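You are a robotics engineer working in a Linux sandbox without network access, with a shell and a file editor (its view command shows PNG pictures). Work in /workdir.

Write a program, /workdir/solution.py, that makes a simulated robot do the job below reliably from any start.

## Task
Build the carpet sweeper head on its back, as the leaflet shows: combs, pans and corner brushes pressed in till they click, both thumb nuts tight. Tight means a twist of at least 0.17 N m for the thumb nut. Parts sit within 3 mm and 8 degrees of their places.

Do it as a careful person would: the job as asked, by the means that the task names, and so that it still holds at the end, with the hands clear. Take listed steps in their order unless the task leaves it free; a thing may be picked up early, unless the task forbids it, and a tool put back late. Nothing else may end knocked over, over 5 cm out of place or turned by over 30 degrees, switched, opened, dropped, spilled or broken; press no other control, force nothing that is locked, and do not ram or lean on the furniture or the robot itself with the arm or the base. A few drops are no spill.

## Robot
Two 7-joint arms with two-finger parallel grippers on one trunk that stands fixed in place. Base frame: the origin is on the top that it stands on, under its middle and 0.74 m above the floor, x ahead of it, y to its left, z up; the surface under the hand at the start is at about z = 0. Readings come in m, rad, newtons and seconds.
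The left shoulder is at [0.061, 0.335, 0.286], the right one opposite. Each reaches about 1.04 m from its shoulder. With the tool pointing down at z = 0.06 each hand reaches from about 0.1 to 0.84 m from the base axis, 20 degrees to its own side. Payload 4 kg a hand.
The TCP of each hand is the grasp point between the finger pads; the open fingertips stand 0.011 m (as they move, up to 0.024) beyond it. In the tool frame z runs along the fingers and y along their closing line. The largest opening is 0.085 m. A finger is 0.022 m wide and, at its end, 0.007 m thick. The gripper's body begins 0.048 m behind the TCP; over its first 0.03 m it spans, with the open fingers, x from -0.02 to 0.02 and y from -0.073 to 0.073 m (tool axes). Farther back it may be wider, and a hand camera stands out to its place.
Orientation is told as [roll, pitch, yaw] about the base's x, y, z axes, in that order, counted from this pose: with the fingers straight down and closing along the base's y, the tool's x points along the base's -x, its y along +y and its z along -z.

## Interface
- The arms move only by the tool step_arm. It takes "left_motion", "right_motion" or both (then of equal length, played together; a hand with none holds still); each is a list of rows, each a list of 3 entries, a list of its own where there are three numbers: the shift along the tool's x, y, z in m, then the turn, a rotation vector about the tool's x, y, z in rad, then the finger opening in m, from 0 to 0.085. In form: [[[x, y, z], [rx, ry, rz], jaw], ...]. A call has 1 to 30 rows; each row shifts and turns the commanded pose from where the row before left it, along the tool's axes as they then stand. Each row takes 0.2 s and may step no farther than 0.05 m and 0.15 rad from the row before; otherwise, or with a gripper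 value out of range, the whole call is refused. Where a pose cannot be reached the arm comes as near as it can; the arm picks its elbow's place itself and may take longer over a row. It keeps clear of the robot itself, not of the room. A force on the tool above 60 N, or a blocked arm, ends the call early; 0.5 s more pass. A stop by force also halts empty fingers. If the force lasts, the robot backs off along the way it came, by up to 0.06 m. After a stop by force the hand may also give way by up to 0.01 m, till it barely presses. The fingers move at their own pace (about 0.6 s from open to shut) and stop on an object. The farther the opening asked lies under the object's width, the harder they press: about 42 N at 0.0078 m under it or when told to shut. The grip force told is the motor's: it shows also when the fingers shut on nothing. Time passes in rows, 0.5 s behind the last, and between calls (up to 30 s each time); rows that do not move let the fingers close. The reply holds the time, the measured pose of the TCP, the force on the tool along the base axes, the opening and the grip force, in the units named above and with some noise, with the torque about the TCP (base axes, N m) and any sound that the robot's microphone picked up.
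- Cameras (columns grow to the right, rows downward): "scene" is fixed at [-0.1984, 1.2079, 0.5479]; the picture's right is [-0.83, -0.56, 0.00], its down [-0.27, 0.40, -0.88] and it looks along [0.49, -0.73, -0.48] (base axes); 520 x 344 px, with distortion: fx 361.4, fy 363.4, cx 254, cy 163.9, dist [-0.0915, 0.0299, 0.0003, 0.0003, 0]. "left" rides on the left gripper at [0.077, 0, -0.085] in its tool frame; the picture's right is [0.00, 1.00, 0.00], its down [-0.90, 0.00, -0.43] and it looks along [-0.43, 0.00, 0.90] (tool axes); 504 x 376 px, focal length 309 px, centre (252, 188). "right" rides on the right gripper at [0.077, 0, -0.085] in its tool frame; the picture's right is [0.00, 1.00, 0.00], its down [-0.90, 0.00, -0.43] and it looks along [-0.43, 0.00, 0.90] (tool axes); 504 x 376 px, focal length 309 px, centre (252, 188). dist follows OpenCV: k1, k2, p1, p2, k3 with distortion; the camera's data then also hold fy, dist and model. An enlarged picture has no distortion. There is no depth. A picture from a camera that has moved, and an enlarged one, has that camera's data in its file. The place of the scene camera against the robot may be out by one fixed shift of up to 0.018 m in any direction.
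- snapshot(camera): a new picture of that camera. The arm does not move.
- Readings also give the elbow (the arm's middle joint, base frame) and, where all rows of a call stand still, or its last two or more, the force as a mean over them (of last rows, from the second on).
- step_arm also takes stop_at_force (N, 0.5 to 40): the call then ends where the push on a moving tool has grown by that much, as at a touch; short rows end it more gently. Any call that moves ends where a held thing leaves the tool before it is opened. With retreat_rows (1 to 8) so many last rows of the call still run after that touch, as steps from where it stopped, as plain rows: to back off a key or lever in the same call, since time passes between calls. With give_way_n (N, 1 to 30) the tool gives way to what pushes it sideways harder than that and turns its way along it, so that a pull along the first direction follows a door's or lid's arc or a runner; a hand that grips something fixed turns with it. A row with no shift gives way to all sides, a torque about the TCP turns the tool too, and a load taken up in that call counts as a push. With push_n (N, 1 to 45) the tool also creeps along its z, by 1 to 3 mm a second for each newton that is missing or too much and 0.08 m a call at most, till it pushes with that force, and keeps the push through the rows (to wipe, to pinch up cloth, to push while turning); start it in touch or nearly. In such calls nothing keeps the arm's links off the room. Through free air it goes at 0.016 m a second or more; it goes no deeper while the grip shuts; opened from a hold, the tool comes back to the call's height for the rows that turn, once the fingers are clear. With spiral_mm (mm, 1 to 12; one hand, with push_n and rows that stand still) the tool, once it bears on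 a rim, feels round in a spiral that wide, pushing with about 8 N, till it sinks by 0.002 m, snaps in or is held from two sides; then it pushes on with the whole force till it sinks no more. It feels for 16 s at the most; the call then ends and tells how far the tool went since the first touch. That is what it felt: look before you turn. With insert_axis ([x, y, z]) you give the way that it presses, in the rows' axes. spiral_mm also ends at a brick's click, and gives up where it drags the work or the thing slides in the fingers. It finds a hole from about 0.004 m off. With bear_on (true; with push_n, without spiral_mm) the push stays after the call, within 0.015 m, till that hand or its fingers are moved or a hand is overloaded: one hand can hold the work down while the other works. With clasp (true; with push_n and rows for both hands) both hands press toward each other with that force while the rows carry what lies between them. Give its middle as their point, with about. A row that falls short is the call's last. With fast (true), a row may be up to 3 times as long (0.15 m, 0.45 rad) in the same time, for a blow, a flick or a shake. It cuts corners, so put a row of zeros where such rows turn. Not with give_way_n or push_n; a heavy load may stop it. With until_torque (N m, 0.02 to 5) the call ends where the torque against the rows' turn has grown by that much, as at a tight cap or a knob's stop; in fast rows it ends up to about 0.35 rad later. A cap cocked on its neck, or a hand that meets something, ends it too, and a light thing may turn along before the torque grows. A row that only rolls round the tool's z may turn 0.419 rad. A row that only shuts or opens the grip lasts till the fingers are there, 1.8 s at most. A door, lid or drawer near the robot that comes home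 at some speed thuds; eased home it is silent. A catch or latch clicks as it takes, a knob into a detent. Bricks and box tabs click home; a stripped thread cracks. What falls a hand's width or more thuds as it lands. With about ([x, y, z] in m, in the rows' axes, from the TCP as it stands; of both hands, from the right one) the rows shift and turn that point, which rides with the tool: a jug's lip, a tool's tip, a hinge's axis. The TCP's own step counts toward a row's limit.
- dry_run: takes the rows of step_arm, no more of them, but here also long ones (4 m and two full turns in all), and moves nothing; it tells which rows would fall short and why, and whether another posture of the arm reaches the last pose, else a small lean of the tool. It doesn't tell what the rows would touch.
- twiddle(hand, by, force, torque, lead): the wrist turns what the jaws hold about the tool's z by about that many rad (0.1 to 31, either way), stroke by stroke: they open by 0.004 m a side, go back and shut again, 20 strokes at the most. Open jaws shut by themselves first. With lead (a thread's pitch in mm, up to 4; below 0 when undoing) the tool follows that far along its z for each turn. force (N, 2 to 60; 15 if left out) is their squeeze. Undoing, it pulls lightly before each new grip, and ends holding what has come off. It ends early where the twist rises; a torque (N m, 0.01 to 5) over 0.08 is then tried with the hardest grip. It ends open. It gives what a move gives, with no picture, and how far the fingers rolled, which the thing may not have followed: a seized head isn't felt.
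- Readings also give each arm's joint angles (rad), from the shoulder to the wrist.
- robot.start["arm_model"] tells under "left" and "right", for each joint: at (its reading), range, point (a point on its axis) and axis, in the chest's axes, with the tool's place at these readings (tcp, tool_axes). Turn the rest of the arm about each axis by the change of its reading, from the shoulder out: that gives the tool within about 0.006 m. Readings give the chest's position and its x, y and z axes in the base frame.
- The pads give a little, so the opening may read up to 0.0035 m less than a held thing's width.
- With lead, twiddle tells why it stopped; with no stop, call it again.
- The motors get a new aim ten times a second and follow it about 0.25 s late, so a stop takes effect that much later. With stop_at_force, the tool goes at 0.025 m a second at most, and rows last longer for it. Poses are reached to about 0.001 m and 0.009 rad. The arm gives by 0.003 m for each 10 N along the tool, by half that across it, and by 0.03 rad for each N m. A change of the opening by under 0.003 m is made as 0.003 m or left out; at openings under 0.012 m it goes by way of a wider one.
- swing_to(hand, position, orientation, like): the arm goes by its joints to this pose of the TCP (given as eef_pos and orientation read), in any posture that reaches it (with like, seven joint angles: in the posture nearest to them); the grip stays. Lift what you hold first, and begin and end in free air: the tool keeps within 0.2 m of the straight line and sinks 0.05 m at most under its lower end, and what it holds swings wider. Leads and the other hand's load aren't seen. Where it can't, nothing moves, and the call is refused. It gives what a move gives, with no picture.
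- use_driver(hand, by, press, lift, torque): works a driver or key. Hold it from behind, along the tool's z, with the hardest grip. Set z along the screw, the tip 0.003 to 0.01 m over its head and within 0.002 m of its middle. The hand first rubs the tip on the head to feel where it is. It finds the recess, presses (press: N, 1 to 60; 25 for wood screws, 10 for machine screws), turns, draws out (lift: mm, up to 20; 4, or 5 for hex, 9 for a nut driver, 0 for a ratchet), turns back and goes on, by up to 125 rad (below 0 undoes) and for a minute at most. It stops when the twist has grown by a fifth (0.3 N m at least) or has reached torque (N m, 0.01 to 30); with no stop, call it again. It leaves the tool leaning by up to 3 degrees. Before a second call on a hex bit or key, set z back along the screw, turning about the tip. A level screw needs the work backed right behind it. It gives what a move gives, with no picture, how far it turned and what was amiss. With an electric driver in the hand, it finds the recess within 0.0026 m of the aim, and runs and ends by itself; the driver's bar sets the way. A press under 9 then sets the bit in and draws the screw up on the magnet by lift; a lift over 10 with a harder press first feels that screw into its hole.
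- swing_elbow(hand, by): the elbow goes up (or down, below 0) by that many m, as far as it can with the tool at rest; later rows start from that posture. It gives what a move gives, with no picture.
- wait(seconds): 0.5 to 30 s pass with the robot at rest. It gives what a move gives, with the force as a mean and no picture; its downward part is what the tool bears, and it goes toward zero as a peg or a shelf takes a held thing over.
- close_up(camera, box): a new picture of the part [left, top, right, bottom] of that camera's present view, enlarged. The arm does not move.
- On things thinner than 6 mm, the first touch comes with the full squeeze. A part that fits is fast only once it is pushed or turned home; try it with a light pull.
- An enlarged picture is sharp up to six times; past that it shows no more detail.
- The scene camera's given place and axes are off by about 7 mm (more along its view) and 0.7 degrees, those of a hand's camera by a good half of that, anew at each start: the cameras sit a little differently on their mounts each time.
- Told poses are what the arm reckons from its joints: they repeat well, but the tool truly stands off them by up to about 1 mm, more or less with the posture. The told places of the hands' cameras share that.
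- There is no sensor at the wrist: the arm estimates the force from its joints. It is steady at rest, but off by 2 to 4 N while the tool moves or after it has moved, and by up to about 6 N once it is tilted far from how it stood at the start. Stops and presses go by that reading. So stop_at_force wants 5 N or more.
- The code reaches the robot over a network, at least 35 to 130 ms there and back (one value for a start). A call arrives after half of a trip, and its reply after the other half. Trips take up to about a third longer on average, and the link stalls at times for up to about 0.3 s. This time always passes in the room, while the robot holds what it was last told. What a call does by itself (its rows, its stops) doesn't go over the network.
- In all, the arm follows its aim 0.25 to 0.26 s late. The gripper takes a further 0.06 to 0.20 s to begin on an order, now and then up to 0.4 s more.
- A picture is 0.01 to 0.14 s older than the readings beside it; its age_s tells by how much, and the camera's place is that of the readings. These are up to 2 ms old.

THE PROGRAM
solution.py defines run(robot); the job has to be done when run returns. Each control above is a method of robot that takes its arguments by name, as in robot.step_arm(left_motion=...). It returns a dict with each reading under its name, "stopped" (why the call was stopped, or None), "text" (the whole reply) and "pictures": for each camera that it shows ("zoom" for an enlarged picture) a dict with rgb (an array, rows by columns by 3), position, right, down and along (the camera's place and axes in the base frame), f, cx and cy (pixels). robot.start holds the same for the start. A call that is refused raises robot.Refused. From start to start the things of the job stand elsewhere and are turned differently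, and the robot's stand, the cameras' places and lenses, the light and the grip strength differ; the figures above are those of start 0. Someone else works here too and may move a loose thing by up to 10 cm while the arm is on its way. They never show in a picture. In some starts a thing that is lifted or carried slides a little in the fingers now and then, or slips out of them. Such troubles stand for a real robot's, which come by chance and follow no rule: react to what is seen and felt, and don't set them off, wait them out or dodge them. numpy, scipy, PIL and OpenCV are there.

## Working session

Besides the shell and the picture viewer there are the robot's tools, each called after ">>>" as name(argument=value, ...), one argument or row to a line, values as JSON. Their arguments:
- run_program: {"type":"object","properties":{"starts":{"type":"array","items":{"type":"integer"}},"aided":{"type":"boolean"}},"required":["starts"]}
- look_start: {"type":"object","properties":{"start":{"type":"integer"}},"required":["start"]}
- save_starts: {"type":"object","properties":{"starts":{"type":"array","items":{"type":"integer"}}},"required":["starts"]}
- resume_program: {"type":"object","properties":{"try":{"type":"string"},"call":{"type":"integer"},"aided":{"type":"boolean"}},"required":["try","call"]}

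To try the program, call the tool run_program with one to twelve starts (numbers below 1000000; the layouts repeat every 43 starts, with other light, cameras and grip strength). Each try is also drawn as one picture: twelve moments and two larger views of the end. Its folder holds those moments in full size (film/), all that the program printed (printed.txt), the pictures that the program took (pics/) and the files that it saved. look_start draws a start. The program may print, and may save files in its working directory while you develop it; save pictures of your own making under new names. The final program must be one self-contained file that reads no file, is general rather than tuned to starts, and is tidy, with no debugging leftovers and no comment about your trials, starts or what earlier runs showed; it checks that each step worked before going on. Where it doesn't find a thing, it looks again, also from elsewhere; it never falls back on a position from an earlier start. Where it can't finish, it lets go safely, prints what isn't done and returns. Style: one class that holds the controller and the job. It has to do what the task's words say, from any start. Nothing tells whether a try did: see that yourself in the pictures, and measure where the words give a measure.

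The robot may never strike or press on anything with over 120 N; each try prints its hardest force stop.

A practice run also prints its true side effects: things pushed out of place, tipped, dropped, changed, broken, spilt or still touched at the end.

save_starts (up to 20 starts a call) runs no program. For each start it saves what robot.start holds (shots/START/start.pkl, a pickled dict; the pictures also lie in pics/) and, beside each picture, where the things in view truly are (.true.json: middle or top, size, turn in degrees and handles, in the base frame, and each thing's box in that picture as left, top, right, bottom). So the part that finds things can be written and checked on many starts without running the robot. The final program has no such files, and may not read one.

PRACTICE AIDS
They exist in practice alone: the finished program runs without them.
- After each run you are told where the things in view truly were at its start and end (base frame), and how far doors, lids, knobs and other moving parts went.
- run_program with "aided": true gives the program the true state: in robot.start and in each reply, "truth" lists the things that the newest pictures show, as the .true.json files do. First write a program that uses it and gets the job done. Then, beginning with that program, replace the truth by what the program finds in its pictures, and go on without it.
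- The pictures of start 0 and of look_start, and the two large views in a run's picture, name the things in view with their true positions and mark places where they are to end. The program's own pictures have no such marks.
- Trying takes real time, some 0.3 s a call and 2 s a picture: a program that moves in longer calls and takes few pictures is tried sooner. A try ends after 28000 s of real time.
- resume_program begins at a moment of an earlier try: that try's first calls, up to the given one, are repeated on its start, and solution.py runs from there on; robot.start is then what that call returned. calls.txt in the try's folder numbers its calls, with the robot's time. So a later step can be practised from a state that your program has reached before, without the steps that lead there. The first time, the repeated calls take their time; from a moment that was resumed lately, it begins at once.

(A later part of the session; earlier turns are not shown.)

```bash
cd /workdir; cat src/4_finding.py
```

```text
# ---------------------------------------------------------------- finding things

COLOURS = {"housing": "red", "rack": "wood", "cradle": "wood", "comb": "yellow", "pan": "blue", "wheel": "grey",
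           "roller": "bristly", "guard": "dark", "nut": "yellow", "brush": "tufted"}
TILTS = {"comb": (0, 1.728), "brush": (0, PI / 2, PI), "nut": (0, PI / 2)}
ALIKE = {"comb": ("nut",), "nut": ("comb",), "wheel": ("guard", "brush"), "guard": ("wheel", "roller")}
ON_TABLE = (0.004, 0.004, 0.0005, 0.003, 0.003, 0.03)
PROPPED = (0.002, 0.002, 0.002, 0.05, 0.05, 0.05)


def new_thing(kind, frame, base=None, seat=None, lost=False, propped=False):
    """A thing on the table, on a base, or propped anyhow. It has a seat once built in, and knows where it was missed."""
    return Record(kind=kind, frame=frame, base=base, seat=seat, lost=lost, propped=propped, mistaken=[])


def resting(kind, tilt=0.0):
    """The pose of a thing that rests on the table at the origin, tipped about its x."""
    points = apply(spin(x=tilt), SKINS[kind])
    low, high = points.min(0), points.max(0)
    return shift(0, -(low[1] + high[1]) / 2, -low[2]) @ spin(x=tilt)


def levelled(kind, frame):
    """The resting pose nearest to that pose."""
    rest = max((resting(kind, s * tilt) for tilt in TILTS.get(kind, [0]) for s in BOTH), key=lambda rest: rest[2, :3] @ frame[2, :3])
    return upright(frame @ inv(rest)) @ rest


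def laid_flat(kind, frame):
    """The resting pose that a part at that pose, or at one that looks the same, is nearest to."""
    return min((levelled(kind, same) for same in frame @ SYMMETRIES[kind]), key=lambda flat: apart(kind, flat, frame))


def apart(kind, a, b):
    """How far a part at one pose stands out from itself at another."""
    return distance(BULKS[kind], apply(inv(a) @ b, SKINS[kind][::7])).max()


def contents(kind, frame):
    """Kind and pose of the parts that a full holder bears."""
    if kind == "rack":
        return [("wheel", frame @ shift(x * MM, 0, 0.030)) for x in RACK_SLOTS]
    return [("roller", frame @ shift(0, s * 0.036, 0.028)) for s in BOTH if kind == "cradle"]


def placed(trials, points):
    """The points, turned and shifted on the table by each trial (x, y, yaw)."""
    flat = (points[:, 0] + 1j * points[:, 1]) * np.exp(1j * trials[:, 2:]) + trials[:, :1] + 1j * trials[:, 1:2]
    return np.stack([flat.real, flat.imag, np.broadcast_to(points[:, 2], flat.shape)], -1)


def coverage(views, colour, points):
    """For each set of points, the share of their sightings that show the colour."""
    total = count = 0
    for view in views:
        values = sample(colour_mask(view, colour), project(view, points), outside=np.nan)
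        total, count = total + np.nansum(values, -1), count + np.isfinite(values).sum(-1)
    return total / np.maximum(count, 0.8 * points.shape[-2])


def best_places(views, colour, inside, outside, trials, spread, turns=(0,)):
    """Near the best trial, turned each way, the place where the inside points show the colour and the outside ones don't."""
    def score(some):
        return coverage(views, colour, placed(some, inside)) - 0.7 * coverage(views, colour, placed(some, outside))

    for start in trials[score(trials).argmax()] + np.outer(turns, (0, 0, 1)):
        change, best = search(lambda some, _: score(start + some), np.array(spread), count=200)
        x, y, yaw = start + change
        yield pose((x, y, 0), (0, 0, yaw)), best


@lru_cache(maxsize=None)
def probes(kind, tilt):
    """Points within a resting thing, and points on the table around it."""
    rest, shape = resting(kind, tilt), SHAPES[kind]
    reach = shape.radius + 0.02
    ground = np.random.default_rng(0).uniform((-reach, -reach, 0), (reach, reach, 0), (4000, 3))
    outline = apply(rest, SKINS[kind])[:, :2]
    away = cKDTree(outline).query(ground[:, :2])[0]
    return apply(rest, shape.filling), ground[(away > 0.004) & (away < 0.011)][:60]


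def shown_share(view, points):
    """The share of the points that lie in the picture and not behind the fingers."""
    return np.isfinite(sample(colour_mask(view, "red"), project(view, points)[None], outside=np.nan)).mean()


def sightings(kind, views, tilts, others, near=None, within=0.0):
    """Things of a kind that rest on the table beside the others, the likeliest first.

    With near, only those within that distance of this pose.
    """
    shape, colour, random, found = SHAPES[kind], COLOURS[kind], np.random.default_rng(2), []
    size = np.sort(shape.high - shape.low)
    for view in views:
        mask = cv2.morphologyEx(np.uint8(colour_mask(view, colour) == 1), cv2.MORPH_CLOSE,
                                patch(view, 0.018 if kind == "rack" else 0.004))
        count, labels, stats, _ = cv2.connectedComponentsWithStats(mask)
        areas = stats[:, cv2.CC_STAT_AREA] * (view.camera[2, 3] / view.f) ** 2 / (size[1] * size[2])
        for label in np.flatnonzero((areas > 0.08) & (areas < 12) & (np.arange(count) > 0)):
            pixels = random.permutation(np.argwhere(labels == label)[:, ::-1])[:500]
            spots = on_level(view, pixels, size[0] / 2)
            spots = spots[~covered(view, spots, bulks(others), grow=0.002)]
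            if near is not None:
                spots = spots[norm(spots[:, :2] - near[:2, 3], axis=1) < within + shape.radius]
            for _ in range(3):
                spots = spots[~covered(view, spots, bulks(found), grow=0.006)]
                if areas[label] * len(spots) < (0.2 if areas[label] > 0.5 else 0.06) * len(pixels):
                    break
                thing = max((fit for tilt in tilts for fit in fit_blob(kind, views, tilt, spots, random)),
                            key=lambda fit: fit.quality, default=None)
                if thing is None or thing.quality < 0.3:
                    break
                found.append(thing)
    found = [thing for thing in found if near is None or gap(thing.frame, near) < within]
    found = [thing for thing in found if stands_free(thing, views, others)]
    found.sort(key=lambda thing: -thing.quality)
    return [a for k, a in enumerate(found) if not any(overlap(a, b) for b in found[:k])]


def stands_free(thing, views, others):
    """Whether a sighting is more than a piece of some other thing."""
    points = apply(thing.frame, SHAPES[thing.kind].filling)
    return not any(overlap(thing, other, -0.002) for other in others) and any(
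        shown_share(view, points) > 0.3 and covered(view, points, bulks(others)).mean() < 0.5 for view in views)


def overlap(a, b, grow=0.004):
    points = apply(inv(b.frame) @ a.frame, SHAPES[a.kind].filling)
    return np.mean(distance(BULKS[b.kind], points) < grow) > 0.15


def bulks(things):
    return [(BULKS[thing.kind], thing.frame) for thing in things]


def fit_blob(kind, views, tilt, spots, random):
    """Lay a resting thing over the spots of a coloured blob, in each way that gives about the same outline."""
    shape, colour = SHAPES[kind], COLOURS[kind]
    shares = [shown_share(view, spots) for view in views]
    views = [views[k] for k in np.argsort(shares)[::-1][:3] if shares[k] > 0]
    trials = np.c_[spots[random.integers(len(spots), size=700), :2], random.uniform(-PI, PI, 700)]
    turns = (0, PI / 2) if kind == "housing" else (0, PI) if 0 < tilt < PI else (0,)
    for place, score in best_places(views, colour, *probes(kind, tilt), trials, (0.15 * shape.radius,) * 2 + (0.12,), turns):
        if score > 0.35:
            frame = place @ resting(kind, tilt)
            shown = [shown_share(view, apply(frame, shape.filling)) for view in views]
            fits = [measure(kind, frame, view, 2.5, [(SHAPES[part], at) for part, at in contents(kind, frame)])
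                    for view, share in zip(views, shown) if share >= 0.9 * max(shown)]
            frame, quality = max(fits, key=lambda fit: np.nan_to_num(fit[1]))
            yield Record(kind=kind, frame=frame, quality=np.nan_to_num(quality) * likeness(kind, frame, views))


def measure(kind, frame, view, doubt, blockers):
    """Fit a resting thing, first to its colour's outline and then to its edges; gives pose and share of edges."""
    spread = np.multiply(ON_TABLE, (doubt, doubt, 1, 1, 1, doubt))
    frame, outline = align(BULKS[kind], frame, [view], spread, None, blockers, COLOURS[kind])
    frame, edges = fit_edges(kind, frame, [view], np.multiply(ON_TABLE, 0.5), blockers)
    return frame, edges if np.isnan(outline) or kind in ("wheel", "roller") else (outline + edges) / 2


def fit_edges(kind, frame, views, spread, blockers, about=None):
    """Fit a thing to its edges; a brush to the outline of its green body or, where its tufts hide that, to theirs."""
    if kind != "brush":
        return align(SHAPES[kind], frame, views, spread, about, blockers)
    eyes = apply(inv(frame), [view.camera[:3, 3] for view in views])
    oblique = [view for view, eye in zip(views, eyes) if eye[2] < 0.96 * norm(eye)]
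    if oblique:
        return align(SHAPES[kind], frame, oblique, spread, about, blockers, "greenness")
    return align(BULKS[kind], frame, views, spread, about, blockers, "tufted")


def likeness(kind, frame, views):
    """How well the colours within a thing's outline bear it out, from 0 to 1."""
    filling = apply(frame, SHAPES[kind].filling)[None]
    share = coverage(views, COLOURS[kind], filling)[0]
    if kind == "brush":
        share *= min(1, 0.6 + 4 * max(coverage([view], "green", filling)[0] for view in views))
        share *= min(1, 1.3 - coverage(views, "dark", filling)[0])
    return share


def evidence(kind, view, things):
    """What a picture shows of that kind's colour beside the known things, in blobs, and how far these things are."""
    alike = [thing for thing in things if thing.kind not in SHAPES or thing.kind in (kind, *ALIKE.get(kind, ()))]
    known = solidified(np.isfinite(depth_map(view, bulks(alike), 0.002)), disc(view, 0.02), disc(view, 0))
    mask = np.where(known, np.nan, colour_mask(view, COLOURS[kind]))
    count, labels = cv2.connectedComponents(solidified(mask == 1, disc(view, 0.004), disc(view, 0)))
    size = np.sort(SHAPES[kind].high - SHAPES[kind].low)
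    blobs = [np.argwhere(labels == label)[:, ::-1] for label in range(1, count)]
    blobs = [blob for blob in blobs if len(blob) * (view.camera[2, 3] / view.f) ** 2 > 0.1 * size[0] * size[2]]
    return Record(view=view, mask=mask, blobs=blobs, depth=np.minimum(depth_map(view, bulks(things), -0.001), 9),
                  outside=cv2.distanceTransform(np.uint8(mask == 0), cv2.DIST_L2, 3))


def blob_near(seen, point, reach):
    """The pixels of those blobs whose middles lie about within reach of a point."""
    eye = seen.view.camera[:3, 3]
    away = np.array([norm(blob.mean(0) - project(seen.view, point)) * norm(point - eye) / seen.view.f for blob in seen.blobs])
    return np.vstack([np.zeros((0, 2))] + [blob for blob, far in zip(seen.blobs, away) if far < reach])


def misfit(kind, frames, seen, blob, tolerance):
    """For each pose, how much of the part would show where its colour doesn't, plus how much of the blob is left over."""
    view, cloud = seen.view, SHAPES[kind].filling
    points = cloud @ frames[:, :3, :3].transpose(0, 2, 1) + frames[:, None, :3, 3]
    pixels, depth = project(view, points).astype(np.float32), (points - view.camera[:3, 3]) @ view.camera[:3, 2]
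    scale = depth.mean(1, keepdims=True) / view.f / tolerance
    astray = sample(seen.outside, pixels, outside=0) * (depth < sample(seen.depth, pixels)) * scale
    some = blob[::1 + len(blob) // 50].astype(np.float32)
    spare = np.sqrt(np.maximum(((pixels ** 2).sum(2)[..., None] - 2 * pixels @ some.T).min(1) + (some ** 2).sum(1), 0)) * scale
    return (2 * (astray / (1 + astray)).mean(1) + (spare / (3 + spare)).sum(1) / max(1, len(some))
            + np.maximum(0.001 - points[..., 2].min(1), 0) / (10 * tolerance))


def outlined(kind, sights, starts, rounds):
    """From these poses, narrow down on the one at which a part best covers the blobs; sights are (evidence, blob) pairs."""
    random, shape = np.random.default_rng(4), SHAPES[kind]
    middle, frames = shift(*shape.filling.mean(0)), starts
    extent = norm(np.cross(np.eye(3)[:, None], shape.filling - middle[:3, 3]), axis=2).max(1)
    for step in 0.0008 * 1.45 ** np.arange(rounds)[::-1]:
        costs = sum(misfit(kind, frames, *sight, 2 * step) for sight in sights)
        frames = frames[np.argsort(costs)[:3 + int(2500 * step)]]
        noise = np.tile(np.eye(4), (400, 1, 1))
        noise[:, :3, :3] = Rotation.from_rotvec(random.normal(size=(400, 3)) * step / extent).as_matrix()
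        noise[:, :3, 3] = random.normal(size=(400, 3)) * 0.6 * step
        frames = np.r_[frames, random.choice(frames, 400) @ middle @ noise @ inv(middle)]
    return frames[0]


def first_guesses(kind, point):
    """Poses of a part around a point, half of them nearly level."""
    random, shape = np.random.default_rng(5), SHAPES[kind]
    angles = random.uniform(-PI, PI, (2000, 3))
    angles[:1000, :2] = np.round(angles[:1000, :2] * (2 / PI, 0.3)) * PI / 2
    frames = np.tile(np.eye(4), (len(angles), 1, 1))
    frames[:, :3, :3] = Rotation.from_euler("xyz", angles).as_matrix()
    frames[:, :3, 3] = point + random.normal(size=angles.shape) * (0.2 * shape.radius, 0.2 * shape.radius, 0.015)
    return frames @ shift(*-shape.filling.mean(0))


def agreement(kind, frame, sights):
    """How well a part at that pose and the blobs cover each other, from 0 to 1."""
    shares, shape = [], SHAPES[kind]
    for seen, blob in sights:
        view, points = seen.view, apply(frame, shape.filling)
        pixels, eye = project(view, points)[None], view.camera[:3, 3]
        shown = (points - eye) @ view.camera[:3, 2] < sample(seen.depth, pixels)[0]
        inside = sample(seen.mask.astype(np.float32), pixels, outside=np.nan)[0, shown]
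        ends = apply(inv(frame), eye + rays(view, blob[::1 + len(blob) // 200]))
        explained = crosses(BULKS[kind], ends, apply(inv(frame), eye), 0.0015)
        shares.append((np.nansum(inside) / max(15, np.isfinite(inside).sum(), 0.7 * len(inside)), explained.sum() / max(1, len(ends))))
    return np.mean(shares, axis=0).prod()


def strays(kind, view, things):
    """Places where a picture may show a part of that kind that is none of the things, each with its likelihood."""
    seen = evidence(kind, view, things)
    for blob in sorted(seen.blobs, key=len, reverse=True)[:8]:
        point = on_level(view, blob, 0.025).mean(0)
        sights = [(seen, blob_near(seen, point, 0.1 if kind == "roller" else 0.002))]
        frame = outlined(kind, sights, first_guesses(kind, point)[::2], 6)
        edges = fit_edges(kind, frame, [view], np.multiply(PROPPED, 2), bulks(things))[1]
        yield Record(frame=pose(point), quality=(np.nan_to_num(edges) + agreement(kind, frame, sights)) / 2)


def identify(kind, views, point, things, niches):
    """The pose of a part near a point, from close pictures: lying on the table, in one of the niches, or propped."""
    def refined(option, spread):
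        option.frame = fit_edges(kind, option.frame, views, spread, bulks(things))[0]
        if not option.propped and not option.base:
            option.frame = levelled(kind, option.frame)
        edges = [fit_edges(kind, option.frame, [view], np.divide(spread, 4), bulks(things))[1] for view in views]
        sunk = np.mean(clearance(apply(option.frame, SKINS[kind]), things) < -0.001)
        option.quality = (np.mean(np.nan_to_num(edges)) + agreement(kind, option.frame, sights)) / 2 - 2 * sunk
        option.rank = option.quality + 0.02 * option.frame[2, 2] - 0.06 * option.propped + right_way_up(kind, option.frame, views)
        return option

    shape, middle, options = SHAPES[kind], shift(*SHAPES[kind].filling.mean(0)), []
    sights = [(seen, blob_near(seen, point, shape.radius + 0.012)) for seen in (evidence(kind, view, things) for view in views)]
    rough = outlined(kind, sights, first_guesses(kind, point), 9)
    for turn in VARIANTS[kind]:
        frame = outlined(kind, sights, (rough @ middle @ turn @ inv(middle))[None], 1 if kind == "wheel" else 5)
        frame = max(frame @ FLIPS[kind], key=lambda flipped: flipped[2, 2])
        options.append(refined(new_thing(kind, frame, propped=True), np.multiply(PROPPED, 1.5)))
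        options.append(refined(new_thing(kind, laid_flat(kind, options[-1].frame)), ON_TABLE))
    options += [refined(niche, np.multiply(PROPPED, 1.5 if niche.propped else 0.1))
                for niche in niches if gap(niche.frame @ middle, rough @ middle) < 0.02]
    return max(options, key=lambda option: option.rank)


def right_way_up(kind, frame, views):
    """A bonus for a brush whose body lies where the green is; it shows mostly green only from below."""
    if kind != "brush":
        return 0
    filling = SHAPES[kind].filling
    body, tufts = (coverage(views, "green", apply(frame, filling[side * (filling[:, 2] - 0.01) > 0])[None])[0] for side in BOTH)
    return 0.3 * (body - tufts + frame[2, 2] * (0.65 - (body + tufts) / 2))


def find_leaflet(views, housing):
    """The leaflet stands behind the housing; its nine red drawings give its place."""
    def face(across, up):
        return np.array([(-0.097 + 0.55 * u, a, 0.835 * u) for a in across for u in up])

    drawings = face([y + d for y in (-0.135, 0, 0.135) for d in (-0.025, 0, 0.025)],
                    [u + d for u in (0.047, 0.122, 0.214) for d in (-0.008, 0.008)])
    margins = np.r_[face((-0.205, -0.069, 0.069, 0.205), np.linspace(0.01, 0.26, 8)),
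                    face(np.linspace(-0.2, 0.2, 9), (0.003, 0.085, 0.17, 0.27))]
    trials = np.random.default_rng(3).uniform(-1, 1, (3000, 3)) * (0.15, 0.15, 0.5) + (*housing[:2, 3], 0) + (0.31, 0, 0)
    return next(best_places(views, "inked", drawings, margins, trials, (0.02, 0.02, 0.08)))[0]
```

```bash
cd /workdir; cat src/5_planning.py
```

```text
# ---------------------------------------------------------------- reach

SHOULDER = {hand: np.array([0.06, 0.33 * SIDE[hand], 0.286]) for hand in HANDS}
UPPER_ARM, FOREARM, WRIST = 0.4208, 0.3143, 0.3095
NEAREST, FARTHEST = 0.249, 0.727
CARRY_HEIGHT = 0.082
BEARINGS = (1.25, 0.42, -0.42, -1.25)
DETOURS = sorted(product((0, 0.04, 0.1, 0.2, 0.3), (0, 0.05, 0.1, 0.17, 0.25, -0.06), (0, 0.07, -0.07), (0, 0.07, -0.07)),
                 key=lambda detour: np.abs(detour) @ (2, 1, 1, 1))


def excess(value, easy, limit):
    """A cost that is 0 up to the easy value, climbs steeply near the limit and is infinite beyond it."""
    share = np.maximum((value - easy) / (limit - easy), 0)
    return np.where(share > 1, np.inf, share ** 2 + 2 * share ** 16)


def strain(hand, tools):
    """How awkward each of these tool poses is for the arm with its elbow up; infinite out of reach."""
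    x, y, z, position = np.moveaxis(tools[..., :3, :], -1, 0)
    wrist = position - WRIST * z - SHOULDER[hand]
    span, out = norm(wrist, axis=-1), norm(wrist[..., :2], axis=-1)
    pitch = np.arctan2(out, wrist[..., 2]) + np.arccos(
        np.clip((span ** 2 + FOREARM ** 2 - UPPER_ARM ** 2) / (2 * span * FOREARM), -1, 1))
    forearm = np.concatenate([wrist[..., :2] * (np.sin(pitch) / out)[..., None], np.cos(pitch)[..., None]], -1)
    bend = np.arccos(np.clip((forearm * z).sum(-1), -1, 1))
    twist = np.arctan2((forearm * y).sum(-1), (forearm * x).sum(-1))
    return (excess(span, 0.68, FARTHEST) + excess(span, 0.29, NEAREST) + excess(bend, 1.7, 1.98) + excess(bend, 0.5, 0.25)
            + 2 * excess(np.abs(twist), 1.4, 2.85) + excess(np.abs(np.arctan2(wrist[..., 1], wrist[..., 0])), 1.9, 2.5)
            + 2 * excess(np.arccos(np.clip(-z[..., 2], -1, 1)), 0, 1.3))


def to_polar(hand, tool):
    """The wrist's radius, bearing and height about the shoulder, and the tool's lean and twist against that bearing."""
    wrist = apply(tool, (0, 0, -WRIST)) - SHOULDER[hand]
    bearing = np.arctan2(wrist[1], wrist[0])
    turned = spin(z=-bearing) @ tool @ DOWN
    quaternion = Rotation.from_matrix(turned[:3, :3]).as_quat()
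    twist = wrap(2 * np.arctan2(quaternion[2], quaternion[3]))
    return np.array([norm(wrist[:2]), bearing, wrist[2], *turn_of(turned @ spin(z=-twist))[:2], twist])


def from_polar(hand, polar):
    radius, bearing, height, lean_x, lean_y, twist = polar
    return (pose(SHOULDER[hand], (0, 0, bearing)) @ pose((radius, 0, height), (lean_x, lean_y, 0)) @ spin(z=twist)
            @ DOWN @ shift(z=WRIST))


def in_span(polar, margin):
    """The polar pose with its radius brought within the arm's span."""
    least, most = (np.sqrt(max(span ** 2 - polar[2] ** 2, 0.04)) for span in (NEAREST + margin, FARTHEST - margin))
    return np.r_[np.clip(polar[0], least, most), polar[1:]]


def reachable(hand, tool, margin=0.004):
    return from_polar(hand, in_span(to_polar(hand, tool), margin))


def route(hand, start, goal, rise, inward, *asides):
    """Tool poses from start to goal: up, inwards and more upright, round the shoulder, then out and down again."""
    a, b = to_polar(hand, start), to_polar(hand, goal)
    top = max(a[2], b[2]) + rise
    corners = [in_span(np.r_[end[0] - inward, end[1] + aside / end[0], top, end[3:5] * max(0, 1 - (top - end[2]) / 0.25), end[5]],
                       0.012) for end, aside in zip((a, b), asides)]
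    for here, there in zip([a] + corners, corners + [b]):
        change = there - here
        count = max(norm(change[:3] * (1, max(here[0], there[0]), 1)) / 0.042, norm(change[3:]) / 0.12)
        for t in np.linspace(0, 1, int(count + 0.9) + 1)[1:]:
            yield from_polar(hand, here + t * change)


def in_sight(tool, points):
    """The share of the points that lie in the hand camera's field of view."""
    local = apply(inv(tool @ NOMINAL_MOUNT), points)
    return np.mean((np.abs(local[:, :2]) < local[:, 2:] * (0.78, 0.58)).all(1))


def lookout(hand, bearing, radius=0.43):
    """A high tool pose from which the camera looks straight down on the table, at that bearing counted outwards."""
    camera = pose((*SHOULDER[hand][:2], 0.53), (0, 0, SIDE[hand] * bearing)) @ shift(x=radius) @ DOWN @ spin(z=PI / 2)
    return reachable(hand, camera @ inv(NOMINAL_MOUNT), 0.02)


def vantages(hand, point, distance, things, earlier):
    """Tool poses in reach, each with its cost, from which the camera has a steep and free view of a point."""
    random, count = np.random.default_rng(len(earlier)), 1500
    cameras = np.tile(np.eye(4), (count, 1, 1))
    cameras[:, :3, :3] = (Rotation.from_rotvec(random.normal(size=(count, 3)) * (0.3, 0.3, 0))
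                          * Rotation.from_rotvec(np.outer(random.uniform(-PI, PI, count), (0, 0, 1)))).as_matrix()
    ways, stretch = cameras[:, :3, 2].copy(), random.uniform(1, 1.4, count)
    cameras[:, :3, 3] = point + distance * stretch[:, None] * ways
    tools = cameras @ DOWN @ inv(NOMINAL_MOUNT)
    costs = 0.5 * strain(hand, tools) + excess(np.arccos(ways[:, 2]), 0.1, 0.75) + stretch
    for view in earlier:
        before = view.camera[:3, 3] - point
        costs += 6 * np.maximum(0.65 - norm(ways - before / norm(before), axis=1), 0)
    for thing in things:
        if thing.kind not in SHAPES:
            costs += 5 * crosses(BULKS[thing.kind], apply(inv(thing.frame), cameras[:, :3, 3]), apply(inv(thing.frame), point), 0.015)
    return [(costs[k], tools[k]) for k in np.argsort(costs)[:60] if costs[k] < np.inf]


# ---------------------------------------------------------------- clearance

LEEWAY = 0.001
MARGINS = {"leaflet": 0.004, "wall": 0.004, "fence": 0.004, "robot": 0.006, "housing": 0.0, "rack": 0.0, "cradle": 0.0}


def clearance(points, things, table=True):
    """The distance from each point to the nearest thing, less that thing's margin, up to 0.05 m."""
    nearest = np.full(len(points), 0.05)
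    for thing in things:
        shape, local = BULKS[thing.kind], apply(inv(thing.frame), points)
        close = ((local > shape.low - 0.05) & (local < shape.high + 0.05)).all(1)
        if close.any():
            away = distance(shape, local[close]) - MARGINS.get(thing.kind, 0.0005)
            nearest[close] = np.minimum(nearest[close], away)
    return np.minimum(nearest, points[:, 2]) if table else nearest


def crowding(tool, width, slack, things, leeway=0.0):
    """How cramped the hand is as it comes in along its fingers and grips; infinite where it would touch."""
    cost = 0.0
    for opening, back in ((width, 0), (width + 2 * slack, 0), (width + 2 * slack, 0.03)):
        hand, at = gripper(round(opening / MM)), tool @ shift(z=-back)
        for points, easy, limit in ((hand.fingers, 0.002, 0.0005), (hand.links, 0.02, 0.003), (hand.body, 0.045, 0.002)):
            cost += excess(clearance(apply(at, points), things).min() + leeway, easy, limit) / 3
            if cost == np.inf:
                return cost
    return cost


# ---------------------------------------------------------------- grasps

ACROSS, LENGTHWISE = np.eye(4), spin(z=PI / 2)


def grips(kind, points, turns, width, depths, leans, slack, cost=0.0):
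    """Ways to hold a part: at a point, leaning about the closing line, the fingertips' low corner a depth below it."""
    found, hand = [], gripper(round(width) + 3)
    for point, turn, depth, lean in product(points, turns, depths, [0] + [s * lean for lean in leans for s in BOTH]):
        corner = -np.sign(lean) * 0.011
        tool = (pose(np.multiply(point, MM)) @ turn @ DOWN @ shift(corner * max(0, 1 - abs(lean) / 0.8), 0, depth * MM)
                @ spin(y=lean) @ shift(-corner, 0, -fingertip(width * MM)))
        if distance(BULKS[kind], apply(tool, np.r_[hand.fingers, hand.links])).min() > 0.0005:
            found.append(Record(tool=tool, width=width * MM, slack=slack * MM,
                                cost=cost + 0.01 * norm(point[:2]) + 0.5 * (1 - depth / depths[0])))
    return found


def tipped(*angles):
    return [spin(y=s * angle) for angle in angles for s in BOTH]


SIDEWAYS = [spin(x=s * PI / 2) @ spin(z=turn) for s in BOTH for turn in (0, PI)]
LEANS = (0.15, 0.3, 0.45, 0.6, 0.8)
GRIPS = {
    "comb": grips("comb", [(x, 0, 28) for x in (0, -25, 25)], [ACROSS], 3, [14], LEANS, 4)
    + grips("comb", [(x, 0, 2) for x in (83.5, 81)], SIDEWAYS, 4, [4.5, 3], LEANS, 4)
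    + grips("comb", [(x, 0, 19) for x in (-55, 55)], SIDEWAYS, 37.5, [3, 0.5], LEANS[1::2], 4, cost=2)
    + grips("comb", [(x, 0, 2) for x in (-55, 55)], [spin(x=PI)], 13.9, [4], LEANS[1::2], 4, cost=2),
    "pan": grips("pan", [(0, 0, 30)], [LENGTHWISE], 6, [12, 5], LEANS, 4)
    + grips("pan", [(0, 0, 20)], [ACROSS], 37, [8], LEANS, 4, cost=0.5)
    + grips("pan", [(x, 0, 16.2) for x in (-60, 60)], SIDEWAYS, 32.4, [4], LEANS[1::2], 4, cost=2)
    + grips("pan", [(x, 0, 8) for x in (-60, 60)], [spin(x=PI)], 33, [6], LEANS[1::2], 4, cost=2),
    "wheel": grips("wheel", [(0, 0, 16)], [LENGTHWISE], 12.5, [8, 4.5, 2], [], 3)
    + grips("wheel", [(0, 0, 0)], tipped(0.6, 0.85), 46.4, [2], [], 4, cost=3)
    + grips("wheel", [(0, 0, 0)], tipped(1.2, PI / 2), 46.4, [4, 1], [], 4, cost=5),
    "roller": grips("roller", [(0, 0, 0)], [ACROSS], 17.2, [4], LEANS, 2)
    + grips("roller", [(s * 40, 0, 0) for s in BOTH], [ACROSS], 41, [6], LEANS, 3, cost=1),
    "guard": grips("guard", [(0, y, 4) for y in (0, -48, 48)], [LENGTHWISE], 29, [2.6], LEANS, 3)
    + grips("guard", [(0, y, 4) for y in (0, -65, 65)], [LENGTHWISE], 29, [0.5], LEANS[1::2], 4, cost=2)
    + grips("guard", [(0, y, 4) for y in (-55, 55)], [turn @ LENGTHWISE for turn in tipped(PI / 2)], 7.6, [2], LEANS[1::2], 4, cost=2),
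    "nut": grips("nut", [(0, 0, 5.5)], [ACROSS], 24, [3.1], LEANS + (1.05,), 3)
    + grips("nut", [(0, 0, 5.25)], tipped(PI / 2), 24, [5], [], 3, cost=5),
    "housing": grips("housing", [(x, s * 96.4, 42) for x in (0, -50, 50) for s in BOTH], [ACROSS], 3.2, [10, 4], LEANS, 4)
    + grips("housing", [(135, s * 80, 38) for s in BOTH], [ACROSS, spin(z=PI)], 29.7, [8], LEANS, 3, cost=2),
    "brush": grips("brush", [(0, 0, 6)], [ACROSS], 27.8, [3.5], LEANS + (1.05,), 3)
    + grips("brush", [(0, 0, 5)], tipped(2.1, 2.36), 27.8, [4], [], 3, cost=5)
    + grips("brush", [(0, 0, 5)], tipped(PI / 2, PI), 27.8, [5], [], 3, cost=8),
}
HALF_TURNS = np.array([np.eye(4), spin(z=PI)])
ROLLS = np.array([turn @ spin(x=roll) for turn in HALF_TURNS for roll in PI / 18 * np.arange(36)])
TURNS = np.array([spin(z=turn) for turn in PI / 12 * np.arange(24)])
SYMMETRIES = {"comb": HALF_TURNS, "pan": HALF_TURNS, "guard": HALF_TURNS, "wheel": ROLLS, "roller": ROLLS,
              "nut": TURNS, "brush": TURNS, "housing": HALF_TURNS}
FLIPS = {kind: np.array([np.eye(4)] + [shift(z=shape.high[2] + shape.low[2]) @ spin(x=PI)] * (kind in ("guard", "nut")))
         for kind, shape in SHAPES.items()}
ABOUT_X = [spin(x=turn) for turn in PI / 2 * np.arange(4)]
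VARIANTS = {"comb": ABOUT_X, "pan": ABOUT_X, "guard": [np.eye(4)], "roller": [np.eye(4)], "nut": ABOUT_X[:2] + tipped(PI / 2),
            "brush": ABOUT_X + tipped(PI / 2), "wheel": [np.eye(4)] + [turn @ spin(y=0.3) for turn in ABOUT_X]}
SEATING = dict({kind: [grip for grip in ways if grip.cost < 2] for kind, ways in GRIPS.items()}, nut=GRIPS["nut"][:1])


def holds(hand, kind, frame, grip):
    """The equivalent poses of a part at that place, with the strain of holding it so there and above it."""
    frames = frame @ SYMMETRIES[kind]
    tools = frames @ grip.tool
    return frames, strain(hand, tools) + strain(hand, shift(z=0.05) @ tools)


def repeats(tools, shunned):
    """For each tool pose, how many of those at which something went wrong it is like."""
    return sum((np.abs(tools - failed)[:, :3] < (0.2, 0.2, 0.2, 0.02)).all((1, 2)) for failed in shunned)


def best_hold(hand, kind, frame, grip, things, shunned=(), leeway=0.0):
    """The cheapest clear way to hold a part at that place: its cost and the part's equivalent pose."""
    frames, costs = holds(hand, kind, frame, grip)
    costs += 1.5 * repeats(frames @ grip.tool, shunned)
    best = np.inf, None
    for k in np.argsort(costs):
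        if costs[k] >= best[0]:
            break
        cost = costs[k] + crowding(frames[k] @ grip.tool, grip.width, grip.slack, things, leeway)
        best = (cost, frames[k]) if cost < best[0] else best
    return best


def best_grip(kind, places, things, shunned=(), hands=HANDS, ways=None):
    """The cheapest hand and grip that suit a part at all of these places; without any, the cost is infinite."""
    options = [(grip.cost + sum(holds(hand, kind, place, grip)[1].min() for place in places), hand, grip)
               for hand in hands for grip in ways or GRIPS[kind]]
    best = Record(cost=np.inf)
    for least, hand, grip in sorted(options, key=lambda option: option[0]):
        if least >= best.cost:
            break
        found = [best_hold(hand, kind, place, grip, things, shunned) for place in places]
        cost = grip.cost + sum(cost for cost, _ in found)
        if cost < best.cost:
            best = Record(cost=cost, hand=hand, grip=grip, frames=[frame for _, frame in found])
    return best


def screwing_arc(hand, place, grip, things):
    """The pose in which to set a nut on its stud, and how far the hand can turn it from there with a stroke to spare."""
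    frames, costs = holds(hand, "nut", place, grip)
    costs += [crowding(frame @ grip.tool, grip.width, grip.slack, things, LEEWAY) for frame in frames]
    cost, first, steps = min((costs[first - np.arange(steps + 5)].max() - 0.3 * steps, first, steps)
                             for first in range(len(frames)) for steps in range(1, 15))
    return (frames[first], steps * PI / 12) if cost < np.inf and abs(grip.tool[2, 2]) > 0.995 else (None, 0)


def find_room(housing, home, seats, things, shunned):
    """If a seat is hardly in reach, a grip on the housing and the pose near home that mends it best; else None."""
    def cost_at(frame):
        move = frame @ inv(housing.frame)
        around = [Record(kind=thing.kind, frame=move @ thing.frame) if thing is housing or thing.base is housing else thing
                  for thing in things + [housing]]
        return max(best_grip(seat.kind, [frame @ seat.place], around, ways=SEATING[seat.kind]).cost for seat in seats)

    present = cost_at(housing.frame)
    if present < 6:
        return None
    outline, others = SKINS["housing"][::20], [thing for thing in things if thing.base is not housing]
    room = min(0.004, clearance(apply(housing.frame, outline), others, table=False).min() - 0.001)
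    options = []
    for way, angle, turn in product((0.013, 0.026, 0.04, 0.06, 0.08), PI / 6 * np.arange(12), (0, -0.3, 0.3)):
        frame, toll = shift(way * np.cos(angle), way * np.sin(angle)) @ home @ spin(z=turn), 60 * way + 6 * abs(turn)
        if clearance(apply(frame, outline), others, table=False).min() > room:
            options.append((toll + cost_at(frame), toll, frame))
    for cost, toll, frame in sorted(options, key=lambda option: option[0]):
        if cost - toll < present - 3:
            plan = drag_plan(housing, frame, things, shunned)
            if plan:
                return plan
    return None


def drag_plan(housing, frame, things, shunned):
    """A grip by which the housing can be dragged to that pose, or None."""
    move = frame @ inv(housing.frame)
    riders = [Record(kind=thing.kind, frame=move @ thing.frame) for thing in things if thing.base is housing]
    around = riders + [thing for thing in things if thing.base is not housing]
    ways = [(hand, grip, turn) for hand in HANDS for grip in GRIPS["housing"] for turn in HALF_TURNS]
    best = None
    for hand, grip, turn in ways:
        here, there = (place @ turn @ grip.tool for place in (housing.frame, frame))
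        cost = grip.cost + 1.5 * repeats(here[None], shunned) + sum(strain(hand, tool) for tool in (here, there, shift(z=0.05) @ here))
        if cost < (best.cost if best else np.inf):
            cost += crowding(here, grip.width, grip.slack, things) + crowding(there, grip.width, grip.slack, around)
            if cost < (best.cost if best else np.inf):
                best = Record(cost=cost, hand=hand, grip=grip, frames=[housing.frame @ turn], goal=frame)
    return best


def find_meeting(giver, given, kind, grip, things, shunned):
    """Tool poses in the air at which both hands hold a part, the giver by its present grip; or None."""
    taker, best = OTHER[giver], None
    frames = np.tile(np.eye(4), (12000, 1, 1))
    frames[:, :3, :3] = Rotation.random(len(frames), 0).as_matrix()
    frames[:, :3, 3] = np.random.default_rng(0).uniform((0.24, -0.08, 0.17), (0.42, 0.08, 0.24), (len(frames), 3))
    giving = frames @ given.tool
    mine, theirs = (np.vstack([hand.fingers, hand.links, hand.body])
                    for hand in (gripper(round(way.width / MM) + 10) for way in (given, grip)))
    mine = cKDTree(apply(given.tool, mine))
    for symmetry in SYMMETRIES[kind]:
        if mine.query(apply(symmetry @ grip.tool, theirs))[0].min() < (0.012 if kind == "wheel" else 0.02):
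            continue
        taking = frames @ symmetry @ grip.tool
        apart = SIDE[giver] * ((giving - taking) @ (0, 0, -WRIST, 1))[:, 1]
        costs = (strain(giver, giving) + strain(taker, taking) + excess(apart, 0.42, 0.25) + 3 * repeats(taking, shunned)
                 + strain(giver, giving @ shift(z=-0.1)) + strain(taker, taking @ shift(z=-0.11)))
        for k in np.argsort(costs)[:5]:
            cost = costs[k] + crowding(giving[k], given.width, 0.04, things) + crowding(taking[k], grip.width, 0.04, things)
            if cost < (best.cost if best else np.inf):
                best = Record(cost=cost, grip=grip, giver=giving[k], taker=taking[k])
    return best


def find_relay(hand, kind, grip, rest, seat, things, views):
    """A bare spot amid the kit where the hand can put its part down in that resting pose, to be taken anew; or None.

    An upright part must be able to go from there straight to its seat.
    """
    random = np.random.default_rng(len(things))
    kit = np.array([thing.frame[:2, 3] for thing in things if thing.kind in SHAPES])
    trials = np.c_[random.choice(kit, 2500) + random.uniform(-0.2, 0.2, (2500, 2)), random.uniform(-PI, PI, 2500)]
    trials = trials[(trials[:, 0] > 0.08) & (trials[:, 0] < 0.62) & (np.abs(trials[:, 1] - seat[1, 3]) < 0.5)]
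    body = apply(rest, SKINS[kind][::1 + len(SKINS[kind]) // 30])
    room = clearance(placed(trials, body).reshape(-1, 3), things, table=False).reshape(len(trials), -1).min(1)
    trials, room = trials[room > 0.012], room[room > 0.012]
    if not len(trials):
        return None
    ground = placed(trials, np.r_[body * (1, 1, 0), probes(kind, 0)[1]])
    bare = np.max([coverage([view], "bare", ground) for view in views], axis=0)
    frames = np.array([pose((x, y, 0), (0, 0, yaw)) @ rest for x, y, yaw in trials])[:, None]
    if rest[2, 2] > 0.9:
        takers = [taker for taker in HANDS if best_grip(kind, [seat], things, (), [taker], SEATING[kind]).cost < np.inf]
        ways, onward = SEATING[kind], [seat]
    else:
        takers, ways, onward = HANDS, [way for way in GRIPS[kind] if way.cost < 4], []
    handiest = min(ways, key=lambda way: way.cost + (rest @ SYMMETRIES[kind] @ way.tool)[:, 2, 2].min())
    costs = (excess(room, 0.06, 0.012) + excess(bare, 1, 0.9) + norm(trials[:, :2] - seat[:2, 3], axis=1)
             + holds(hand, kind, frames, grip)[1].min(1)
             + np.min([holds(taker, kind, frames, handiest)[1].min(1) for taker in takers] + [room + np.inf], 0))
    for k in np.argsort(costs)[:15]:
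        cost, frame = best_hold(hand, kind, frames[k, 0], grip, things)
        if cost + costs[k] < np.inf and best_grip(kind, [frame, *onward], things, (), takers, ways).cost < np.inf:
            return frame
    return None


# ---------------------------------------------------------------- the job

def seats(kind, xs, ys, z):
    return [Record(kind=kind, place=shift(x * MM, y * MM, z * MM)) for x in xs for y in ys]


LEAFLET = (seats("comb", [0], [-47, 47], 4), seats("pan", [0], [-75.7, 75.7], 4),
           seats("wheel", [-100.2, 100.2], [-52, 52], 40), seats("roller", [0], [-22.5, 22.5], 40),
           seats("guard", [-100.2, 100.2], [0], 44), seats("nut", [-100.2, 100.2], [0], 52),
           seats("brush", [-135, 135], [-80, 80], 44))
STOCK = {"cradle": 1, "pan": 2, "comb": 2, "rack": 1, "guard": 2, "nut": 2, "brush": 4}
BASES = ("housing", "rack", "cradle")
LAID_IN = ("wheel", "roller", "guard")
ENTRIES = {"comb": (0.044, 0.009), "pan": (0.044, 0.009), "wheel": (0.030, 0.010), "roller": (0.026, 0.010),
           "guard": (0.022,), "nut": (0.012,), "brush": (0.014,)}
HALFWAY = {"brush": resting("brush", PI / 2), "nut": resting("nut", PI / 2), "wheel": shift(z=0.0132) @ spin(y=PI / 2)}
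PROBES = np.array([(0, 0), (0, 0), (1.7, 0), (-1.7, 0), (0, 1.4), (0, -1.4)]) * MM
PUSHES = (10, 16, 22, 28, 34, 40, 44, 47)
TIGHT, PITCH_MM, WRIST_ROOM = 0.23, 1.0, 1.9
OPEN, NARROWEST = 0.085, 0.013
GIVE = np.array([0.00015, 0.00015, 0.0004])
ON_BASE = (0.0015, 0.001, 0.001, 0.002, 0.01, 0.01)
STAYED = (0.0007, 0.0007, 0.0003, 0.002, 0.002, 0.005)
GRIPPED = (0.0008, 0.0003, 0.0002, 0.003, 0.004, 0.004)
SLID = (0.0002, 0.0002, 0.003, 0.002, 0.02, 0.002)
ASKEW = (0.004, 0.0003, 0.005, 0.004, 0.15, 0.004)
TUMBLED = (0.002, 0.001, 0.002, 0.03, 0.06, 0.03)
PASSED = (0.003, 0.002, 0.003, 0.01, 0.04, 0.01)
```

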